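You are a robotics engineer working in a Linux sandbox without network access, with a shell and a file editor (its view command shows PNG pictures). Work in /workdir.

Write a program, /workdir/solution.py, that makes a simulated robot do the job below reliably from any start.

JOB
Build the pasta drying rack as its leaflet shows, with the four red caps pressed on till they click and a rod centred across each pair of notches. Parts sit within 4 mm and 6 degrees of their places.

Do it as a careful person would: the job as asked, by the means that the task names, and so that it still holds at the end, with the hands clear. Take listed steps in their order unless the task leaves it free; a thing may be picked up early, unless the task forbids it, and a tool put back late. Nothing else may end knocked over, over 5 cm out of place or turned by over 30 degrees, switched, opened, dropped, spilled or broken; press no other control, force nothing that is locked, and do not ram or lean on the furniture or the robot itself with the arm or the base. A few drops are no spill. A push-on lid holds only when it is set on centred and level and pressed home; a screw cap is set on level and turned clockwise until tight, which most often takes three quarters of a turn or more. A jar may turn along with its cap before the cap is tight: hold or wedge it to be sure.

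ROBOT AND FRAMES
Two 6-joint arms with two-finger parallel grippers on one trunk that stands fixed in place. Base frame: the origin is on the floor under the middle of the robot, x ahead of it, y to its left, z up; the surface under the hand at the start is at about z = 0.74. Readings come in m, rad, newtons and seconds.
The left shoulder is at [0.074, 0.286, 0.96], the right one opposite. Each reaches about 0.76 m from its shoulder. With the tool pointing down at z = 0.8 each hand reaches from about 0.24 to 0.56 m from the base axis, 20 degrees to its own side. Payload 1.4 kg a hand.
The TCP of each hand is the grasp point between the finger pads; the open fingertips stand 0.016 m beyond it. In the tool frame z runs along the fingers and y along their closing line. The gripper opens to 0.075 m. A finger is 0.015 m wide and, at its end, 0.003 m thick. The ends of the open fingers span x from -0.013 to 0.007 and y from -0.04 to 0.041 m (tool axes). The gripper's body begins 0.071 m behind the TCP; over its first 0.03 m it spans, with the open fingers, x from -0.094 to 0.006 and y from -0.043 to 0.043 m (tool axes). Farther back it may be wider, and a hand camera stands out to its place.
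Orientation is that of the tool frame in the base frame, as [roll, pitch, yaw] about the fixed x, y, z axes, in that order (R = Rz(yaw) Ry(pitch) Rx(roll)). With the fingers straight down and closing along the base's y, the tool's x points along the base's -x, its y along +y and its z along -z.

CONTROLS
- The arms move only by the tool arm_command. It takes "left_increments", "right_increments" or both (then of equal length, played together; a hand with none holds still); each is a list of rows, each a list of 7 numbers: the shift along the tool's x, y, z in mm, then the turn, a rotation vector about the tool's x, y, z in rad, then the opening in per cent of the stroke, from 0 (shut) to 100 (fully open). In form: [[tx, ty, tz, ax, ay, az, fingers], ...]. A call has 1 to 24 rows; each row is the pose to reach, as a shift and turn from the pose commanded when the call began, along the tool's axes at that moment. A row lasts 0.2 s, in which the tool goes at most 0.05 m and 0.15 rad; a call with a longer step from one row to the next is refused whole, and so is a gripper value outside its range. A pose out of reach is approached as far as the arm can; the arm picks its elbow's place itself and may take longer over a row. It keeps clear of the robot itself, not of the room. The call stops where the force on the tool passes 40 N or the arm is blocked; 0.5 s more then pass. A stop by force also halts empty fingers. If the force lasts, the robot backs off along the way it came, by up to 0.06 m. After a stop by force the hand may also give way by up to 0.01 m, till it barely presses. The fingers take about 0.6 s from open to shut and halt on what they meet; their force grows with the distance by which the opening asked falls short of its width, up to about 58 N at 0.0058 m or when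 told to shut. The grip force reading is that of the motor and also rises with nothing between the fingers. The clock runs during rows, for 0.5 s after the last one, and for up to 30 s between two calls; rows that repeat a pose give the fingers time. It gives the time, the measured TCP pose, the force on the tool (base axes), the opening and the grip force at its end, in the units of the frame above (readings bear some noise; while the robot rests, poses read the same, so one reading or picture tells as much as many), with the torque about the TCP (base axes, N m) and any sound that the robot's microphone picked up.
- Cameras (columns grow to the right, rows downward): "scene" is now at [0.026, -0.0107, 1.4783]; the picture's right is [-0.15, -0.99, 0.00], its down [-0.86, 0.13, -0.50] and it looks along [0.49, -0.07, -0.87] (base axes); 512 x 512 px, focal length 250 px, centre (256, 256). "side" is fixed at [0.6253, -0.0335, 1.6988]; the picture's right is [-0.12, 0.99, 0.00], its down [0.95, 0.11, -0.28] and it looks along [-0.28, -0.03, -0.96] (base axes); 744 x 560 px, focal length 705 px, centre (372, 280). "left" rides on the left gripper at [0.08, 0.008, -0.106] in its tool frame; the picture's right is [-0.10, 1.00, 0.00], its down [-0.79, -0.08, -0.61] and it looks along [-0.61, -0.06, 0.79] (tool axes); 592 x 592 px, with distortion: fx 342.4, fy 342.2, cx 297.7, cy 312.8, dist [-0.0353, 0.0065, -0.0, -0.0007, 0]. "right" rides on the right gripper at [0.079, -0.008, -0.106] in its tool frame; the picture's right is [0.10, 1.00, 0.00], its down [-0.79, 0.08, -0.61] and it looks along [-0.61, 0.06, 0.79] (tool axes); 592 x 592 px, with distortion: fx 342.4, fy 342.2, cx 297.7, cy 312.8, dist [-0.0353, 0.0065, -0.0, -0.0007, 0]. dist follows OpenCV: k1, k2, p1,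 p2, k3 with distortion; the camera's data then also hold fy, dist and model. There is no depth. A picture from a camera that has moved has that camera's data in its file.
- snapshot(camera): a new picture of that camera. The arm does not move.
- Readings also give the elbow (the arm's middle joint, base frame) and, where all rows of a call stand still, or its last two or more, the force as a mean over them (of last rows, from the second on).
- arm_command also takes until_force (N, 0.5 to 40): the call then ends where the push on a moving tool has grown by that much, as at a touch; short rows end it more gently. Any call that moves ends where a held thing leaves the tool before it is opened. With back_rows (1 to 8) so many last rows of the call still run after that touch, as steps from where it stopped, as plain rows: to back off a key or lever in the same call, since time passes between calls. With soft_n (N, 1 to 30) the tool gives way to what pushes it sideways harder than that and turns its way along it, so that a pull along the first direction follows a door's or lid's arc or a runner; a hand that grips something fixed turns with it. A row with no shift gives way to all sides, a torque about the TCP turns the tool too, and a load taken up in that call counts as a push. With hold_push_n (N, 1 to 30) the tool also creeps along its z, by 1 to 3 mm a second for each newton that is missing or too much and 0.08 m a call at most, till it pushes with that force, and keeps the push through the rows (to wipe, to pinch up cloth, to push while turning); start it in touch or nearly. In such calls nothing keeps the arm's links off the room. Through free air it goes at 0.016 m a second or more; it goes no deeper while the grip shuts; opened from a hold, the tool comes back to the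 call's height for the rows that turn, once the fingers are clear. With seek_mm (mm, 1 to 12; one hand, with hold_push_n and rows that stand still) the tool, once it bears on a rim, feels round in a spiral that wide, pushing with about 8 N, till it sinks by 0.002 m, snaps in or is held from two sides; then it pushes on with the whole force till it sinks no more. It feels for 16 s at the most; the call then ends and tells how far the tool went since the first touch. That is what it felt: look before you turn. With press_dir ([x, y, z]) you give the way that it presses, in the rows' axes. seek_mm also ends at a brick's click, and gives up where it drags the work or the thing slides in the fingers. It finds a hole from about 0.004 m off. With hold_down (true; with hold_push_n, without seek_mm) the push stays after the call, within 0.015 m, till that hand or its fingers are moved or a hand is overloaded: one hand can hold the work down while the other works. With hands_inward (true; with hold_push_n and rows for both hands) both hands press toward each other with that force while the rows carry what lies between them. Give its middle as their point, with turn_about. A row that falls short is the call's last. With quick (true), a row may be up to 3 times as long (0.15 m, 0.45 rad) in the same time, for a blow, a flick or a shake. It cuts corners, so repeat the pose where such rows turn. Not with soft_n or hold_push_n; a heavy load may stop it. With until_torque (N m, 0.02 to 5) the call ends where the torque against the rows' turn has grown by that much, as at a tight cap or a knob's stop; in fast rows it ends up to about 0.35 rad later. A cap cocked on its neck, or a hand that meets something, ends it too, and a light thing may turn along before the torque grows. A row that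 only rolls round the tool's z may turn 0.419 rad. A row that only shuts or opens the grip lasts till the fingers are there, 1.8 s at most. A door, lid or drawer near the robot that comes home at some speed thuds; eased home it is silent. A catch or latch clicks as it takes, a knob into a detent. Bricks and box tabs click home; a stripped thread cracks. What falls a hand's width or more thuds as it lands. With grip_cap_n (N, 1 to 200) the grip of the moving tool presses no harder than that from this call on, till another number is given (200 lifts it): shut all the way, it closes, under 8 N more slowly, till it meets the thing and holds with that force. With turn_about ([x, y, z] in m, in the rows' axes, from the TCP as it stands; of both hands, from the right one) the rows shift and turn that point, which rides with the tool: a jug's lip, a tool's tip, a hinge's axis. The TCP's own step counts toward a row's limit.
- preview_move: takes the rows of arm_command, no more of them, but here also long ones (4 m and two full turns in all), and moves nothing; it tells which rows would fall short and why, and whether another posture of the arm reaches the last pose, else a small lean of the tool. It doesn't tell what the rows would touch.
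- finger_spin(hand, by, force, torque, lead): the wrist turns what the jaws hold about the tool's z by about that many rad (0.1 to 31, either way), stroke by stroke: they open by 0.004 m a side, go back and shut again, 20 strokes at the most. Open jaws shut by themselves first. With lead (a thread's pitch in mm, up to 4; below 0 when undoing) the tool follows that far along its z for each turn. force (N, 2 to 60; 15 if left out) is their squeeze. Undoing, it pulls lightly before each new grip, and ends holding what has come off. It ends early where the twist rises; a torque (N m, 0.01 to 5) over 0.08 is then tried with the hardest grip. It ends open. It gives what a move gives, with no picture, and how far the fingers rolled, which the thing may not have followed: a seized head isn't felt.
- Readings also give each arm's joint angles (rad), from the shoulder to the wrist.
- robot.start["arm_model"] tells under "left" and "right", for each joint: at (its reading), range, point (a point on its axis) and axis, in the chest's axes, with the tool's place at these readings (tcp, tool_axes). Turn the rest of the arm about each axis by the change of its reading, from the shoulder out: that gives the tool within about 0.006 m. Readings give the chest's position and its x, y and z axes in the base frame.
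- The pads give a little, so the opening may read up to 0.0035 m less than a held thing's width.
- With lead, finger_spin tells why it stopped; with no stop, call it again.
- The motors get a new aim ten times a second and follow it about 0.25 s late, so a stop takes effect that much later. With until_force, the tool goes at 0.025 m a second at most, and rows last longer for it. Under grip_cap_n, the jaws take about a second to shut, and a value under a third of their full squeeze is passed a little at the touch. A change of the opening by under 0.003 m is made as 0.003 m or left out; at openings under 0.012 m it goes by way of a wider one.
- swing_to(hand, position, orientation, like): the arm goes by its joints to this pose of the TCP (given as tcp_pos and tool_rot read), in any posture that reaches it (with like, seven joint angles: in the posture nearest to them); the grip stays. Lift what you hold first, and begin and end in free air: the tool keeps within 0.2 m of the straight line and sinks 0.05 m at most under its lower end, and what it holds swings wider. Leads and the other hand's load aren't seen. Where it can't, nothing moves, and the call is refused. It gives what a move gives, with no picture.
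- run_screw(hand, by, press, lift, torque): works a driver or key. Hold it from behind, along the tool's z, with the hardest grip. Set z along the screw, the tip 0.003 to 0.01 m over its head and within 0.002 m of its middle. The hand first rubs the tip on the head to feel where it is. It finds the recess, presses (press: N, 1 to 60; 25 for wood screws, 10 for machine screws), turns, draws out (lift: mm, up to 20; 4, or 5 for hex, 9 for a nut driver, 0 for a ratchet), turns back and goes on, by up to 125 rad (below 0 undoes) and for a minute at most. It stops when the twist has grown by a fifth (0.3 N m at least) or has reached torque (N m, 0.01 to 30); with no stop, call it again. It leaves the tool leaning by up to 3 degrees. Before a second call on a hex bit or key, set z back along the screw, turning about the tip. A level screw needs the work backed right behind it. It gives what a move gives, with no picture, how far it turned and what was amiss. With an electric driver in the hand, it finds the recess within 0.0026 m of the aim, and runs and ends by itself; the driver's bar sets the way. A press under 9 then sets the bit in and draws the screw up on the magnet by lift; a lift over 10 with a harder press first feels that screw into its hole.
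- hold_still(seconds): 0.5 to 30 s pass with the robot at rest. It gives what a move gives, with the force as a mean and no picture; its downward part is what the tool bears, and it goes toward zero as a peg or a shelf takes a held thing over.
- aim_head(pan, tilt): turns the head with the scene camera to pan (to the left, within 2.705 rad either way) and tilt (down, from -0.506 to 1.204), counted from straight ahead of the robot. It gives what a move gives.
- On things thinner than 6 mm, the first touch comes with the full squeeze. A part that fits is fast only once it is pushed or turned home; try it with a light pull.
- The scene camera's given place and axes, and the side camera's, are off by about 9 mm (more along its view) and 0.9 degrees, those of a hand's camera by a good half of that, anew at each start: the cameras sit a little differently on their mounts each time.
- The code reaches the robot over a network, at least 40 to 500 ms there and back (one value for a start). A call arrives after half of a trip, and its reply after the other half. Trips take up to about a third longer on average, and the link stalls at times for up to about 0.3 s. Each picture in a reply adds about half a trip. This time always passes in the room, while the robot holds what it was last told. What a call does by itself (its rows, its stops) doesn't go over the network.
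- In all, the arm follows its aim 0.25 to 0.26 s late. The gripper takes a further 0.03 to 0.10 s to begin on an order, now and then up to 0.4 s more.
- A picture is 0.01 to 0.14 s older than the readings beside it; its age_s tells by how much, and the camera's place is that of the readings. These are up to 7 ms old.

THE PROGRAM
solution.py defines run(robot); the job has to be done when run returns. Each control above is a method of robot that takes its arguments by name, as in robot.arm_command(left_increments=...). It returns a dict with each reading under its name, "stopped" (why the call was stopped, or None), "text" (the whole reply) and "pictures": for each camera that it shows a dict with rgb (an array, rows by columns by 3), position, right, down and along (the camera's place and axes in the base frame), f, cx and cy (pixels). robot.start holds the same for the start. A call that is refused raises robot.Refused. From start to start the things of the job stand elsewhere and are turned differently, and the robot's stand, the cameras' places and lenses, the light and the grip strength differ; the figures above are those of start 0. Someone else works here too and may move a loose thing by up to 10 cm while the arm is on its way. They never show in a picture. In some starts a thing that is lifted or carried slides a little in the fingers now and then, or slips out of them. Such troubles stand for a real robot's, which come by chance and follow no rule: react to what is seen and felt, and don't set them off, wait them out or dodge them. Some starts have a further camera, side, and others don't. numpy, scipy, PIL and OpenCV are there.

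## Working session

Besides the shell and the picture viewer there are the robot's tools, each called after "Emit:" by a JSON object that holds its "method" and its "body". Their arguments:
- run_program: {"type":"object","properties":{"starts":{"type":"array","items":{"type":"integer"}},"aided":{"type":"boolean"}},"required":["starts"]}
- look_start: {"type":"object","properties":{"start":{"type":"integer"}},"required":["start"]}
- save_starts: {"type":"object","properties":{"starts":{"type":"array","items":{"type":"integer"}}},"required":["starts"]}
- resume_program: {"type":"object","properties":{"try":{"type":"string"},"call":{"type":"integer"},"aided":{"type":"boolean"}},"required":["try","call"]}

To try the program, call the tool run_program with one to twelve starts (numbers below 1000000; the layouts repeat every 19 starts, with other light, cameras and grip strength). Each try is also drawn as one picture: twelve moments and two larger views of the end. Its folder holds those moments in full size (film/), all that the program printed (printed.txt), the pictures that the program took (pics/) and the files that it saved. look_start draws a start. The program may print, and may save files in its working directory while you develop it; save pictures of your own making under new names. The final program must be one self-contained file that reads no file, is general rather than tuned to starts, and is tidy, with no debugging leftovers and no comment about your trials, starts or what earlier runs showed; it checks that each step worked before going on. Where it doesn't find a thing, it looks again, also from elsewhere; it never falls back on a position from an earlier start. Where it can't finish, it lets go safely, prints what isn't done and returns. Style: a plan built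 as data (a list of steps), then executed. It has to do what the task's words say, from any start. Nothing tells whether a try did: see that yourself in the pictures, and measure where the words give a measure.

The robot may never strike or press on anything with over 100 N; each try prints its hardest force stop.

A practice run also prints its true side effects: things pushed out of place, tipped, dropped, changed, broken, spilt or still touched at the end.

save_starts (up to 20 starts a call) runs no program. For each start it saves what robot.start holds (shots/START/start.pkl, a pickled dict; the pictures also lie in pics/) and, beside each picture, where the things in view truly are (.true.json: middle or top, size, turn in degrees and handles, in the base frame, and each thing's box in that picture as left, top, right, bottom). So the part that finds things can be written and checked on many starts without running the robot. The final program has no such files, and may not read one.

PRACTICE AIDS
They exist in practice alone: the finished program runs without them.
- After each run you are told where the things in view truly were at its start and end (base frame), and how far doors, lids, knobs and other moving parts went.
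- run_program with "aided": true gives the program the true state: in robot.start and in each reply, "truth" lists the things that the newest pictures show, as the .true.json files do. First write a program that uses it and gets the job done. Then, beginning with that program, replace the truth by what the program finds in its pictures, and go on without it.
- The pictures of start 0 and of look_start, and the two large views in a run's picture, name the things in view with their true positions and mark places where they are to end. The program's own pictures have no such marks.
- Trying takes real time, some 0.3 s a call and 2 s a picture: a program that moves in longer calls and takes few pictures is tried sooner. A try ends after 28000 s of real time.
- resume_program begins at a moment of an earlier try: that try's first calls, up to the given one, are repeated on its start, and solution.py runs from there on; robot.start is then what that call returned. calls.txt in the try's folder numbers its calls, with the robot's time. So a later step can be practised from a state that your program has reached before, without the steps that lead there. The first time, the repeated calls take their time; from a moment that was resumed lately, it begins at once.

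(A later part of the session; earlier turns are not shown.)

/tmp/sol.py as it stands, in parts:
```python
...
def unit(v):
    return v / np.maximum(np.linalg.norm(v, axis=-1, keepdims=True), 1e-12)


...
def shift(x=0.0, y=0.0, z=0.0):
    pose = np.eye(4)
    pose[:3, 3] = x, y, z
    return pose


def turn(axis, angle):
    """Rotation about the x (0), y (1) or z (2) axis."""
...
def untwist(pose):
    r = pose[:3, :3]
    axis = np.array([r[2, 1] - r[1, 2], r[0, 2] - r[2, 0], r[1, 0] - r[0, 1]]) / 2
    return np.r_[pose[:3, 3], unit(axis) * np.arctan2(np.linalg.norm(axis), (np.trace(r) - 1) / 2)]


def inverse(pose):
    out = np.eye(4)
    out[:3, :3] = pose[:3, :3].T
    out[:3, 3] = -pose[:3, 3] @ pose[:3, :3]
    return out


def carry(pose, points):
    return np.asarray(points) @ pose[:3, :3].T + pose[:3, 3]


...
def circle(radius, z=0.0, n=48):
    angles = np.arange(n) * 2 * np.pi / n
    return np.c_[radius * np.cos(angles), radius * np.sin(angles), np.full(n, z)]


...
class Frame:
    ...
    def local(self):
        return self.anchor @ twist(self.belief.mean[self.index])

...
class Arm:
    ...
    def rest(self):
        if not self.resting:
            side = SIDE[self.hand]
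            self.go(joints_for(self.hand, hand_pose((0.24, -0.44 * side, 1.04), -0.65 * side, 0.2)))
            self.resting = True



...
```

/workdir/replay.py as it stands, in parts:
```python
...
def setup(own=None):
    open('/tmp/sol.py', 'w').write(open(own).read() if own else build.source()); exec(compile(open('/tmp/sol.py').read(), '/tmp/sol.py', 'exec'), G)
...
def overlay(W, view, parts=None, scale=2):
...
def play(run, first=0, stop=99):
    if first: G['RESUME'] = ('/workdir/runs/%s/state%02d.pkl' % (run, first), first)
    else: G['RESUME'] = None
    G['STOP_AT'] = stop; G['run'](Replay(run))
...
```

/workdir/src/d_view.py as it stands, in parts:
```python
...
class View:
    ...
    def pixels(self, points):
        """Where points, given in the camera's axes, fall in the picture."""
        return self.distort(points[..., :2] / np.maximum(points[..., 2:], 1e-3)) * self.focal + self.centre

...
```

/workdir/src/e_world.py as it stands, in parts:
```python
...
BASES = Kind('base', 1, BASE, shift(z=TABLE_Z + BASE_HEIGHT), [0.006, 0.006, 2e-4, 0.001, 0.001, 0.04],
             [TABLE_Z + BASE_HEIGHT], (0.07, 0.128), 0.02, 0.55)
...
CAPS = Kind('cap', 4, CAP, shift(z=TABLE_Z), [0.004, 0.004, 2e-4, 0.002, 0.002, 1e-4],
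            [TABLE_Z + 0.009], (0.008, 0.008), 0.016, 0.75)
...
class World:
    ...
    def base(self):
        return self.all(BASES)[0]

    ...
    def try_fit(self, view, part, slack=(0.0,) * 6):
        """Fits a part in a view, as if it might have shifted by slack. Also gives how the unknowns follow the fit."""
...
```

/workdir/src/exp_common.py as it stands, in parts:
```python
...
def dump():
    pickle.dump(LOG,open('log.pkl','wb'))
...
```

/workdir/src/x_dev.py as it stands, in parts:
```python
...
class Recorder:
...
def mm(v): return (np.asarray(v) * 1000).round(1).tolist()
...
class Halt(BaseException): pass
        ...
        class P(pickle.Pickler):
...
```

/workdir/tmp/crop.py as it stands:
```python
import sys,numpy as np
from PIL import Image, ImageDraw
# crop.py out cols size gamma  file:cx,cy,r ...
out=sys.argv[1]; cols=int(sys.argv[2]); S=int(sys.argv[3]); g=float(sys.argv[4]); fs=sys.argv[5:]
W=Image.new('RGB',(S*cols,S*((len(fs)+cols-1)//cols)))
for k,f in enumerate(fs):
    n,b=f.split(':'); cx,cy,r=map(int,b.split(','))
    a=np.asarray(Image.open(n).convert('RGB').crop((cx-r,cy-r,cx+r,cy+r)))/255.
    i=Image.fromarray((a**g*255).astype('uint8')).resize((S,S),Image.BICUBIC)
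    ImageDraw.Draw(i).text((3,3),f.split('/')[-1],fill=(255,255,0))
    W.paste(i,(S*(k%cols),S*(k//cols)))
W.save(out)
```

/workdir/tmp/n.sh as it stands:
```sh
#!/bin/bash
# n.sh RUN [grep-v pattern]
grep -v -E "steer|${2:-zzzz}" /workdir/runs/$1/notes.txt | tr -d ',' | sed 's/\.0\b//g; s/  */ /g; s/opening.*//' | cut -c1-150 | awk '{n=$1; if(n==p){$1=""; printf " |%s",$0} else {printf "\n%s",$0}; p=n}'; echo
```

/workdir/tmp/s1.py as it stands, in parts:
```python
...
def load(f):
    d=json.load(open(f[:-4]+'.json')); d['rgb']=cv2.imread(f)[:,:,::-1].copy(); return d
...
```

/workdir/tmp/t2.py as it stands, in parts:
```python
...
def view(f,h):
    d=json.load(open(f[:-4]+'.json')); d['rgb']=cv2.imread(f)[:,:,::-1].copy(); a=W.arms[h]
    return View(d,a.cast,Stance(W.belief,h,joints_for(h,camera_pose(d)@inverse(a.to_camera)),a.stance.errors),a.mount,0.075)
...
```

Emit:
{"method": "resume_program", "body": {"try": "016_start0", "call": 336, "aided": true}}

```text
start 0: the program ran to its end; ended at 506 s after 40 calls; force stops 0; side effects: dr knob1 is still touched; picture: runs/017_start0/film.png
truly, at the start (base frame, m): rack base middle [0.454, -0.064, 0.754], turned -90.0 degrees; rack post middle [0.373, -0.328, 0.848], turned -80.0 degrees; rack post middle [0.424, -0.318, 0.848], turned -80.0 degrees; rack post middle [0.475, -0.309, 0.848], turned -80.0 degrees; rack post middle [0.526, -0.299, 0.848], turned -80.0 degrees; notched rail middle [0.352, -0.084, 0.751], turned -91.0 degrees; notched rail middle [0.258, -0.04, 0.751], turned -77.0 degrees; drying rod middle [0.418, 0.234, 0.758], turned -95.0 degrees; drying rod middle [0.416, 0.207, 0.758], turned -95.0 degrees; drying rod middle [0.413, 0.18, 0.758], turned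 -95.0 degrees; drying rod middle [0.411, 0.153, 0.758], turned -95.0 degrees; drying rod middle [0.409, 0.126, 0.758], turned -95.0 degrees; drying rod middle [0.406, 0.099, 0.758], turned -95.0 degrees; post cap middle [0.233, -0.236, 0.75], turned 161.0 degrees; post cap middle [0.282, -0.227, 0.75], turned 61.0 degrees; post cap middle [0.249, -0.303, 0.75], turned 89.0 degrees
truly, at the end (base frame, m): rack base middle [0.454, -0.064, 0.754], turned -90.0 degrees; rack post middle [0.505, 0.047, 0.849], turned -32.0 degrees; rack post middle [0.506, -0.174, 0.85], turned -79.0 degrees; rack post middle [0.401, 0.046, 0.849], turned -39.0 degrees; rack post middle [0.402, -0.174, 0.849], turned -58.0 degrees; notched rail middle [0.506, -0.064, 0.929], turned -89.0 degrees; notched rail middle [0.402, -0.063, 0.929], turned -90.0 degrees; drying rod middle [0.418, 0.234, 0.758], turned -95.0 degrees; drying rod middle [0.416, 0.207, 0.758], turned -95.0 degrees; drying rod middle [0.413, 0.18, 0.758], turned -95.0 degrees; drying rod middle [0.411, 0.153, 0.758], turned -95.0 degrees; drying rod middle [0.409, 0.126, 0.758], turned -95.0 degrees; drying rod middle [0.406, 0.099, 0.758], turned -95.0 degrees; post cap middle [0.233, -0.236, 0.75], turned 161.0 degrees; post cap middle [0.506, 0.047, 0.961], turned 104.0 degrees; post cap middle [0.249, -0.303, 0.75], turned 89.0 degrees
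fit the far left cap: the left arm was stopped: stopped in row 3 (left hand): the arm was blocked; the commanded pose is now the measured one
Not done: fit the far left cap; fit the far right cap; fit the near left cap; fit the near right cap; fit the rod 1; fit the rod 2; fit the rod 3; fit the rod 4; fit the rod 5; fit the rod 6
```

```bash
cd /workdir; tmp/n.sh 017_start0 'miss|at grasp|load' | cut -c1-220 | head -90
```

```text
[336] ===== 9 fit the far left cap clock 454.9 cpu 0.4735 | choice left -0.84 [281.7 -225.9 739.8] tilt 32 spin 5.06
[358] shut 20 [2.3 -2.5 0.9]
[364] rack ooo..o.
[366] rack ooo..o.
[368] rack ooo..o.
[370] pressed 6 [-0 1.7 8.5] [-2.8 1.3 3.4] []
[371] pressed 11 [-0.8 1 7.8] [2.5 -2.2 11.8] []
[372] pressed 16 [-2.4 2.1 5.9] [1.7 -1.2 15.6] []
[373] pressed 21 [-3.6 3 3] [1.6 -1.6 20.5] []
[374] pressed 26 [-3.8 2.9 -1.5] [1.2 -0.4 23.6] []
[375] ['stops so far: 1' 'stopped in row 3 (left hand): the arm was blocked; the commanded pose is now the measured one'] clock: 505.6
[376] TROUBLE fit the far left cap the left arm was stopped: stopped in row 3 (left hand): the arm was blocked; the commanded pose is now the measured | ===== 19 end clock 506.4 cpu 4.697
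```

```bash
cd /workdir; cat > solution.py <<'E'
def run(robot):
    robot.snapshot(camera='left'); robot.snapshot(camera='side'); robot.snapshot(camera='scene')
    print(robot.hold_still(seconds=1)['text'][:420])
E
python3 - <<'E'
import pickle,numpy as np
L=pickle.load(open('/workdir/runs/017_start0/log.pkl','rb'))
for k,(n,a,r) in enumerate(L[-10:],len(L)-10):
    if 'left_tcp_pos' in r: print(336+k,n,r['left_tcp_pos'],r['left_tool_rot'],r['left_force'],r['left_torque'],r['left_opening'],r['left_gripper_force'],np.round(a['left_increments'][-1],3) if n=='arm_command' else '')
E
```

```text
367 arm_command [0.5066, 0.0514, 0.9853] [-3.115, 0.569, 2.625] [3.5, -2.8, 1.7] [0.07, 0.08, -0.02] 0.02 57.9 [ 2.744e+00  6.420e-01  4.266e+00  2.000e-03 -1.200e-02 -8.000e-03
  0.000e+00]
369 arm_command [0.5075, 0.0514, 0.9754] [-3.115, 0.571, 2.627] [4.4, -0.8, 1.9] [0.07, 0.02, 0.01] 0.02 58.4 [ 5.569e+00  1.310e-01  8.823e+00  1.000e-03 -1.000e-03 -2.000e-03
  0.000e+00]
370 arm_command [0.5069, 0.052, 0.9737] [-3.112, 0.571, 2.628] [-2.8, 1.3, 3.4] [-0.03, -0.12, -0.05] 0.02 57.8 [ 3.4540e+01 -3.1300e-01  1.7233e+01  2.0000e-03  1.2700e-01 -5.0000e-03
  0.0000e+00]
371 arm_command [0.5061, 0.0513, 0.973] [-3.108, 0.569, 2.629] [2.5, -2.2, 11.8] [0.04, -0.03, 0.02] 0.02 57.9 [ 2.7305e+01  4.4100e-01  1.4874e+01 -1.0000e-03  1.0300e-01 -4.0000e-03
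  0.0000e+00]
372 arm_command [0.5045, 0.0523, 0.9711] [-3.109, 0.56, 2.629] [1.7, -1.2, 15.6] [0.06, -0.03, 0.05] 0.02 57.9 [ 2.5503e+01  6.1500e-01  1.4056e+01 -1.0000e-03  1.0100e-01 -3.0000e-03
  0.0000e+00]
373 arm_command [0.5033, 0.0531, 0.9682] [-3.108, 0.552, 2.63] [1.6, -1.6, 20.5] [-0.03, -0.08, 0.03] 0.02 58.0 [ 2.3723e+01  4.7200e-01  1.5112e+01 -0.0000e+00  9.6000e-02 -3.0000e-03
  0.0000e+00]
374 arm_command [0.503, 0.0527, 0.9636] [-3.11, 0.546, 2.629] [1.2, -0.4, 23.6] [-0.05, -0.11, 0.05] 0.02 58.1 [ 2.2704e+01  5.5800e-01  1.5949e+01 -1.0000e-03  9.4000e-02 -3.0000e-03
  0.0000e+00]
375 arm_command [0.5123, 0.0477, 0.9742] [-3.107, 0.611, 2.632] [0.1, -0.3, 0.7] [-0.06, -0.06, 0.05] 0.02 57.6 [ 2.1526e+01  1.8700e-01  1.5131e+01  0.0000e+00  9.5000e-02 -3.0000e-03
  0.0000e+00]
376 swing_to [0.5098, 0.0485, 0.9731] [-3.105, 0.601, 2.634] [1.2, -1.0, 1.1] [0.04, 0.04, 0.02] 0.02 58.8 
```

Emit:
{"method": "resume_program", "body": {"try": "017_start0", "call": 374}}

```text
start 0: the program ran to its end; ended at 506 s after 4 calls; force stops 0; side effects: dr knob1 is still touched; picture: runs/018_start0/film.png
truly, at the start (base frame, m): rack base middle [0.454, -0.064, 0.754], turned -90.0 degrees; rack post middle [0.373, -0.328, 0.848], turned -80.0 degrees; rack post middle [0.424, -0.318, 0.848], turned -80.0 degrees; rack post middle [0.475, -0.309, 0.848], turned -80.0 degrees; rack post middle [0.526, -0.299, 0.848], turned -80.0 degrees; notched rail middle [0.352, -0.084, 0.751], turned -91.0 degrees; notched rail middle [0.258, -0.04, 0.751], turned -77.0 degrees; drying rod middle [0.418, 0.234, 0.758], turned -95.0 degrees; drying rod middle [0.416, 0.207, 0.758], turned -95.0 degrees; drying rod middle [0.413,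 0.18, 0.758], turned -95.0 degrees; drying rod middle [0.411, 0.153, 0.758], turned -95.0 degrees; drying rod middle [0.409, 0.126, 0.758], turned -95.0 degrees; drying rod middle [0.406, 0.099, 0.758], turned -95.0 degrees; post cap middle [0.233, -0.236, 0.75], turned 161.0 degrees; post cap middle [0.282, -0.227, 0.75], turned 61.0 degrees; post cap middle [0.249, -0.303, 0.75], turned 89.0 degrees
truly, at the end (base frame, m): rack base middle [0.454, -0.064, 0.754], turned -90.0 degrees; rack post middle [0.506, 0.046, 0.849], turned -32.0 degrees; rack post middle [0.507, -0.174, 0.85], turned -79.0 degrees; rack post middle [0.401, 0.046, 0.849], turned -39.0 degrees; rack post middle [0.402, -0.174, 0.85], turned -58.0 degrees; notched rail middle [0.507, -0.065, 0.929], turned -90.0 degrees; notched rail middle [0.402, -0.063, 0.929], turned -90.0 degrees; drying rod middle [0.418, 0.234, 0.758], turned -95.0 degrees; drying rod middle [0.416, 0.207, 0.758], turned -95.0 degrees; drying rod middle [0.413, 0.18, 0.758], turned -95.0 degrees; drying rod middle [0.411, 0.153, 0.758], turned -95.0 degrees; drying rod middle [0.409, 0.126, 0.758], turned -95.0 degrees; drying rod middle [0.406, 0.099, 0.758], turned -95.0 degrees; post cap middle [0.233, -0.236, 0.75], turned 161.0 degrees; post cap middle [0.504, 0.048, 0.962], turned 103.0 degrees; post cap middle [0.249, -0.303, 0.75], turned 89.0 degrees
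clock: 506.0
left_tcp_pos: [0.5038, 0.0523, 0.9633]
left_tool_rot: [-3.11, 0.551, 2.629]
left_force: [0.9, 0.0, 23.6]
left_mean force: [1.02, -0.7, 24.31]
left_torque: [-0.02, -0.16, -0.01]
left_opening: 0.02
left_gripper_force: 57.8
left_joint angles: [0.497, 0.595, 0.0, 1.168, 0.827, 1.531, -0.014]
left_elbow: [0.208, 0.2198, 1.179]
right_tcp_pos: [0.2394, -0.4413, 1.0414]
right_tool_rot: [-3.14, 0.213, 2.489]
righ
```

```bash
cd /workdir; ls runs/018_start0/pics | tail -8; L=$(ls runs/018_start0/pics/*_left.png | tail -1); P=$(ls runs/017_start0/pics/*_left.png | tail -1); S=$(ls runs/018_start0/pics/*_side.png | tail -1); python3 tmp/crop.py tmp/m.png 3 530 0.7 $P:300,300,100 $L:300,300,100 $S:480,330,70; cat runs/018_start0/calls.txt | tail -6
```

```text
415_left.json
415_left.png
416_side.json
416_side.png
418_scene.json
418_scene.png
373 502.8 s arm_command
374 504.0 s arm_command
375 504.1 s snapshot
376 504.2 s snapshot
377 504.4 s snapshot
378 506.0 s hold_still
```

View /workdir/tmp/m.png

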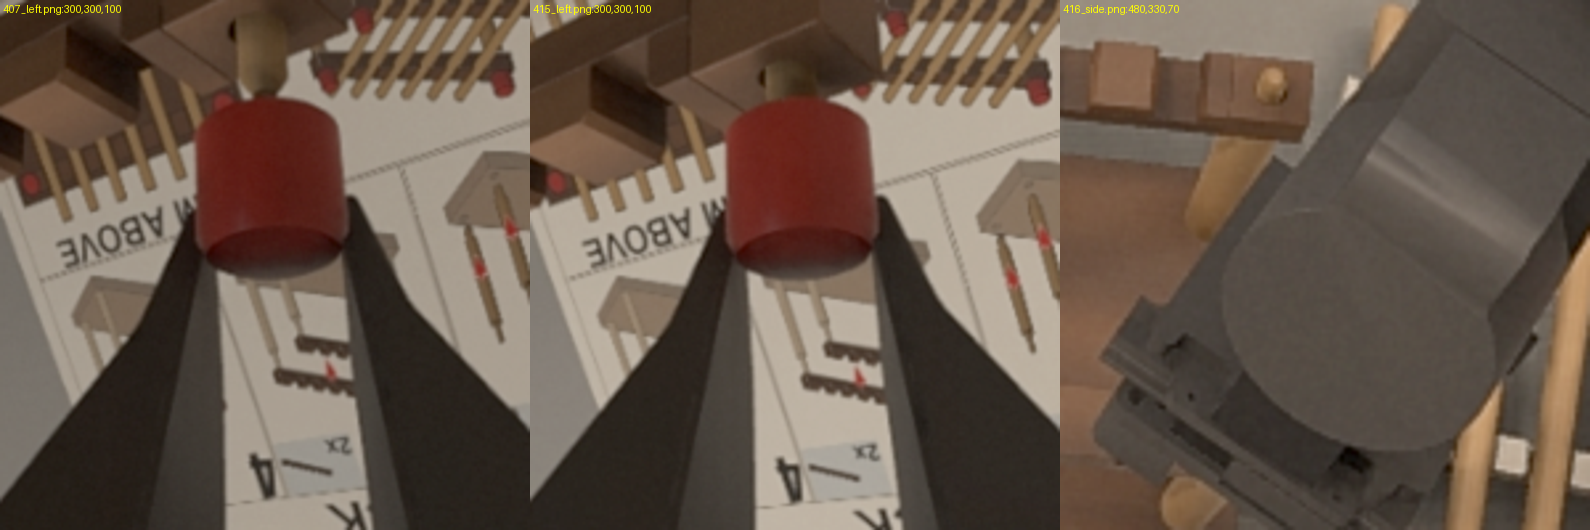

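```bash
cd /workdir; python3 - <<'E'
import pickle,numpy as np
for run,first,ks in (('016_start0',227,(336,366,368,370,372,384,386,392,394,400,402,416,418)),('017_start0',336,(364,366,368))):
    L=pickle.load(open(f'/workdir/runs/{run}/log.pkl','rb'))
    for k in ks:
        T=L[k-first][2].get('truth'); T=T['things'] if isinstance(T,dict) else T
        if not T: print(k,None); continue
        print(k,[(t['name'].split()[-1],t['centre'],t.get('tilt'),t['yaw']) for t in T if t['centre'][0]>0.48 and t['centre'][2]>0.8 and t['centre'][1]>-0.1])
print([t for t in T if 'cap' in t['name']][0])
E
```

```text
336 [('post', [0.505, 0.047, 0.85], 0, -32.0), ('rail', [0.506, -0.064, 0.929], 0, -89.0)]
366 [('post', [0.505, 0.047, 0.85], 0, -32.0), ('rail', [0.506, -0.064, 0.929], 0, -89.0), ('cap', [0.5, 0.048, 0.988], 1, 101.0)]
368 [('post', [0.505, 0.047, 0.85], 0, -32.0), ('rail', [0.506, -0.064, 0.929], 0, -89.0), ('cap', [0.5, 0.049, 0.976], 1, 102.0)]
370 [('post', [0.505, 0.047, 0.85], 0, -32.0), ('rail', [0.506, -0.064, 0.929], 0, -89.0), ('cap', [0.501, 0.049, 0.97], 1, 102.0)]
372 [('post', [0.507, 0.046, 0.85], 1, -32.0), ('rail', [0.508, -0.064, 0.929], 1, -90.0), ('cap', [0.505, 0.049, 0.962], 2, 103.0)]
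384 [('post', [0.505, 0.047, 0.849], 0, -32.0), ('rail', [0.506, -0.064, 0.929], 0, -89.0), ('cap', [0.501, 0.05, 0.97], 0, 104.0)]
386 [('post', [0.507, 0.046, 0.85], 2, -32.0), ('rail', [0.509, -0.066, 0.929], 1, -90.0), ('cap', [0.506, 0.047, 0.963], 2, 104.0)]
392 [('post', [0.505, 0.047, 0.849], 0, -32.0), ('rail', [0.506, -0.064, 0.929], 0, -89.0), ('cap', [0.501, 0.049, 0.967], 1, 104.0)]
394 [('post', [0.507, 0.046, 0.85], 2, -32.0), ('rail', [0.509, -0.065, 0.929], 1, -90.0), ('cap', [0.506, 0.047, 0.962], 2, 103.0)]
400 [('post', [0.505, 0.047, 0.849], 0, -32.0), ('rail', [0.506, -0.064, 0.929], 0, -89.0), ('cap', [0.502, 0.05, 0.968], 1, 104.0)]
402 [('post', [0.507, 0.045, 0.85], 2, -32.0), ('rail', [0.509, -0.066, 0.929], 1, -90.0), ('cap', [0.506, 0.047, 0.962], 2, 104.0)]
416 [('post', [0.505, 0.047, 0.849], 0, -33.0), ('rail', [0.506, -0.064, 0.929], 0, -89.0), ('cap', [0.501, 0.049, 0.968], 1, 104.0)]
418 [('post', [0.507, 0.045, 0.85], 2, -33.0), ('rail', [0.509, -0.066, 0.929], 2, -90.0), ('cap', [0.507, 0.045, 0.962], 2, 104.0)]
364 [('post', [0.505, 0.047, 0.85], 0, -32.0), ('rail', [0.506, -0.064, 0.929], 0, -89.0), ('cap', [0.498, 0.048, 0.99], 0, 103.0)]
366 [('post', [0.505, 0.047, 0.85], 0, -32.0), ('rail', [0.506, -0.064, 0.929], 0, -89.0), ('cap', [0.501, 0.049, 0.977], 0, 103.0)]
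368 [('post', [0.505, 0.047, 0.85], 0, -32.0), ('rail', [0.506, -0.064, 0.929], 0, -89.0), ('cap', [0.501, 0.049, 0.972], 1, 104.0)]
{'name': 'post cap', 'centre': [0.233, -0.236, 0.75], 'size': [0.022, 0.022, 0.021], 'yaw': 161.0, 'tilt': 0, 'foot_top_z': [0.74, 0.761]}
```

```bash
cd /workdir; cat > tmp/t.py <<'E'
import sys,os; sys.path.insert(0,'/workdir'); import replay,cv2; replay.setup('/workdir/runs/016_start0/solution.py'); G=replay.G; globals().update({k:v for k,v in G.items() if k!='__name__'})
G['note']=lambda *a:None
sl=G['see_load']; ims=[]
def f(arm,view):
    sl(arm,view); n=Recorder.current.count; W=arm.world
    if arm.load.kind is CAPS and n in (362,366,368,370,384,392,400):
        T=Recorder.current.truth; T=T['things'] if isinstance(T,dict) else T
        tb=[x for x in T if x['name']=='rack base']
        M=shift(*tb[0]['centre'][:2])@turn(2,np.radians((tb[0]['yaw']+180)%180-90))@BASES.rest@inverse(W.base.pose)
        o=[]
        for p,z in ((arm.load,0.0103),(W.seated['far left post'],0.0815),(W.seated['far rail'],0.011)):
            c=carry(M@p.pose,[0,0,z]); o.append(mm(min([c-x['centre'] for x in T],key=np.linalg.norm)))
        fit,_=W.try_fit(view,arm.load,[0.005,0.005,0.005,0.02,0.02,0.001])
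        print(n,o,'cap in tool',mm(arm.load.local[:3,3]),'in cam',mm((inverse(view.pose)@arm.load.pose)[:3,3]),'mount',mm(untwist(inverse(arm.to_camera)@arm.mount.local)),fit.share)
        if n in(366,370): ims.append(replay.overlay(W,view,scale=5)[950:1750,1100:1900])
G['see_load']=f
replay.play('016_start0',9,10)
cv2.imwrite('/workdir/tmp/m.png',np.hstack(ims))
E
python3 tmp/t.py
```

```text
362 [[-1.0, -1.3, 0.1], [1.1, -0.6, -0.3], [-0.0, -0.0, 0.2]] cap in tool [7.7, -0.7, 26.4] in cam [1.5, -22.2, 145.9] mount [-0.3, -2.0, 3.7, -0.6, -15.8, 1.7] 0.8767123287671232
366 [[4.9, -3.4, -2.8], [1.2, -0.6, -0.3], [-0.0, 0.0, 0.2]] cap in tool [7.8, -0.7, 26.1] in cam [1.6, -22.1, 145.7] mount [-0.5, -2.2, 3.6, -1.6, -14.7, 2.2] 0.5846153846153846
368 [[5.5, -3.4, -2.7], [1.2, -0.6, -0.3], [-0.1, 0.0, 0.2]] cap in tool [7.8, -0.6, 26.1] in cam [1.6, -22.1, 145.7] mount [-0.5, -2.2, 3.6, -1.5, -14.4, 2.5] 0.6153846153846154
370 [[4.9, -3.0, -1.7], [1.2, -0.6, -0.3], [-0.1, 0.0, 0.3]] cap in tool [7.8, -0.6, 26.1] in cam [1.6, -22.1, 145.6] mount [-0.6, -2.2, 3.7, -1.7, -14.2, 2.9] 0.45454545454545453
384 [[4.5, -3.3, -2.2], [1.2, -0.6, 0.7], [-0.1, 0.0, 0.4]] cap in tool [7.8, -0.6, 26.0] in cam [1.7, -22.0, 145.5] mount [-0.6, -2.2, 3.7, -1.6, -14.0, 3.4] 0.5538461538461539
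392 [[4.4, -2.4, -2.0], [1.2, -0.6, 0.7], [-0.1, 0.0, 0.4]] cap in tool [7.8, -0.6, 26.0] in cam [1.7, -22.0, 145.5] mount [-0.7, -2.2, 3.6, -1.9, -13.7, 3.7] 0.6060606060606061
400 [[4.7, -2.9, -2.2], [1.2, -0.6, 0.7], [-0.1, 0.1, 0.4]] cap in tool [7.8, -0.6, 26.0] in cam [1.7, -22.0, 145.5] mount [-0.7, -2.2, 3.6, -1.9, -13.6, 3.8] 0.47692307692307695
fit the far left cap: the cap does not go in
Not done: fit the far left cap; fit the far right cap; fit the near left cap; fit the near right cap; fit the rod 1; fit the rod 2; fit the rod 3; fit the rod 4; fit the rod 5; fit the rod 6
```

View /workdir/tmp/m.png

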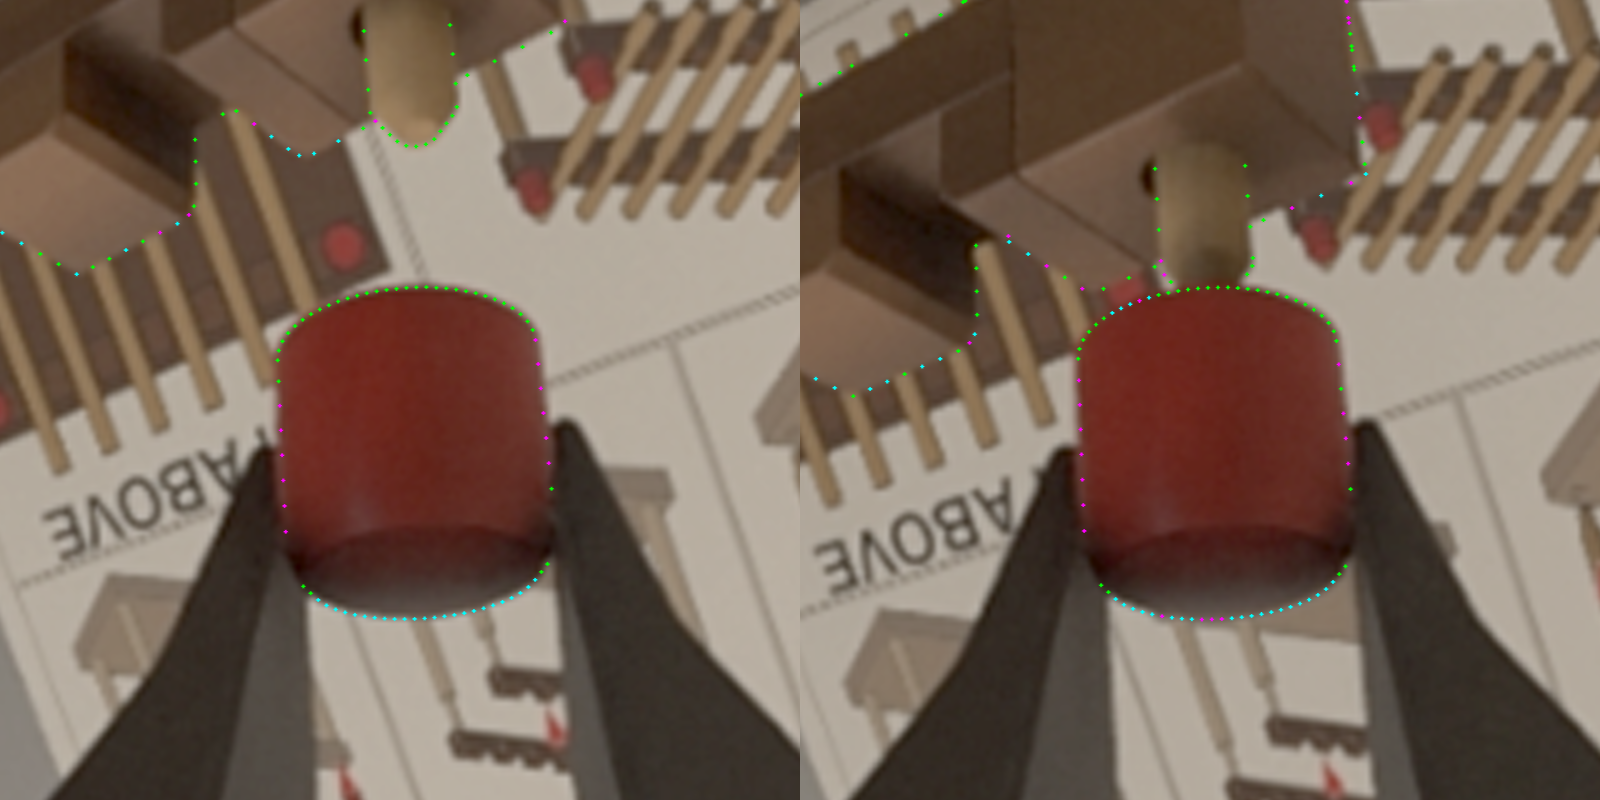

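```bash
cd /workdir; cat > tmp/t.py <<'E'
import sys,os,pickle; sys.path.insert(0,'/workdir'); import replay,cv2; replay.setup('/workdir/runs/016_start0/solution.py'); G=replay.G; globals().update({k:v for k,v in G.items() if k!='__name__'})
G['note']=lambda *a:None
sl=G['see_load']; D=[]; V={}
def f(arm,view):
    sl(arm,view); n=Recorder.current.count; W=arm.world
    if arm.load.kind is CAPS and n>=366 and n not in (372,386,394,402,418,426):
        T=Recorder.current.truth; T=T['things'] if isinstance(T,dict) else T
        c=[x for x in T if x['name']=='post cap' and x['centre'][2]>0.9][0]
        M=shift(0.454,-0.064)@BASES.rest@inverse(W.base.pose); cam=inverse(M@view.pose)
        D.append(np.r_[carry(cam,c['centre']),cam[:3,2]]); V[n]=view
G['see_load']=f
replay.play('016_start0',9,10)
D=np.array(D); print(D.mean(0),D.std(0),len(D))
pickle.dump((D.mean(0),[v.picture for v in V.values()]),open('/workdir/tmp/capfit.pkl','wb'))
im=np.mean([v.rgb for v in V.values()],0); c,up=D.mean(0)[:3],unit(D.mean(0)[3:]); v=V[366]
S=12; big=cv2.resize((255*(im[...,::-1]/255)**0.6).astype('uint8'),None,fx=S,fy=S,interpolation=cv2.INTER_CUBIC)
x=unit(np.cross([0,0,1.],up)); P=np.eye(4); P[:3,:3]=np.c_[x,np.cross(up,x),up]; P[:3,3]=c-0.0104*up
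b2=big.copy()
for r,z in ((0.011,0),(0.011,0.018),(0.0005,0.0208)):
    for a in v.pixels(carry(P,circle(r,z,90))): cv2.circle(b2,tuple(((a+0.5)*S).astype(int)),2,(0,255,0),-1)
cv2.imwrite('/workdir/tmp/m.png',np.hstack([b[240*S:325*S,268*S:335*S] for b in (big,b2)]))
E
python3 tmp/t.py
```

```text
fit the far left cap: the cap does not go in
Not done: fit the far left cap; fit the far right cap; fit the near left cap; fit the near right cap; fit the rod 1; fit the rod 2; fit the rod 3; fit the rod 4; fit the rod 5; fit the rod 6
[ 0.0017 -0.0125  0.136   0.0472  0.9369 -0.3463] [0.0003 0.0003 0.0003 0.0058 0.0022 0.0057] 25
```

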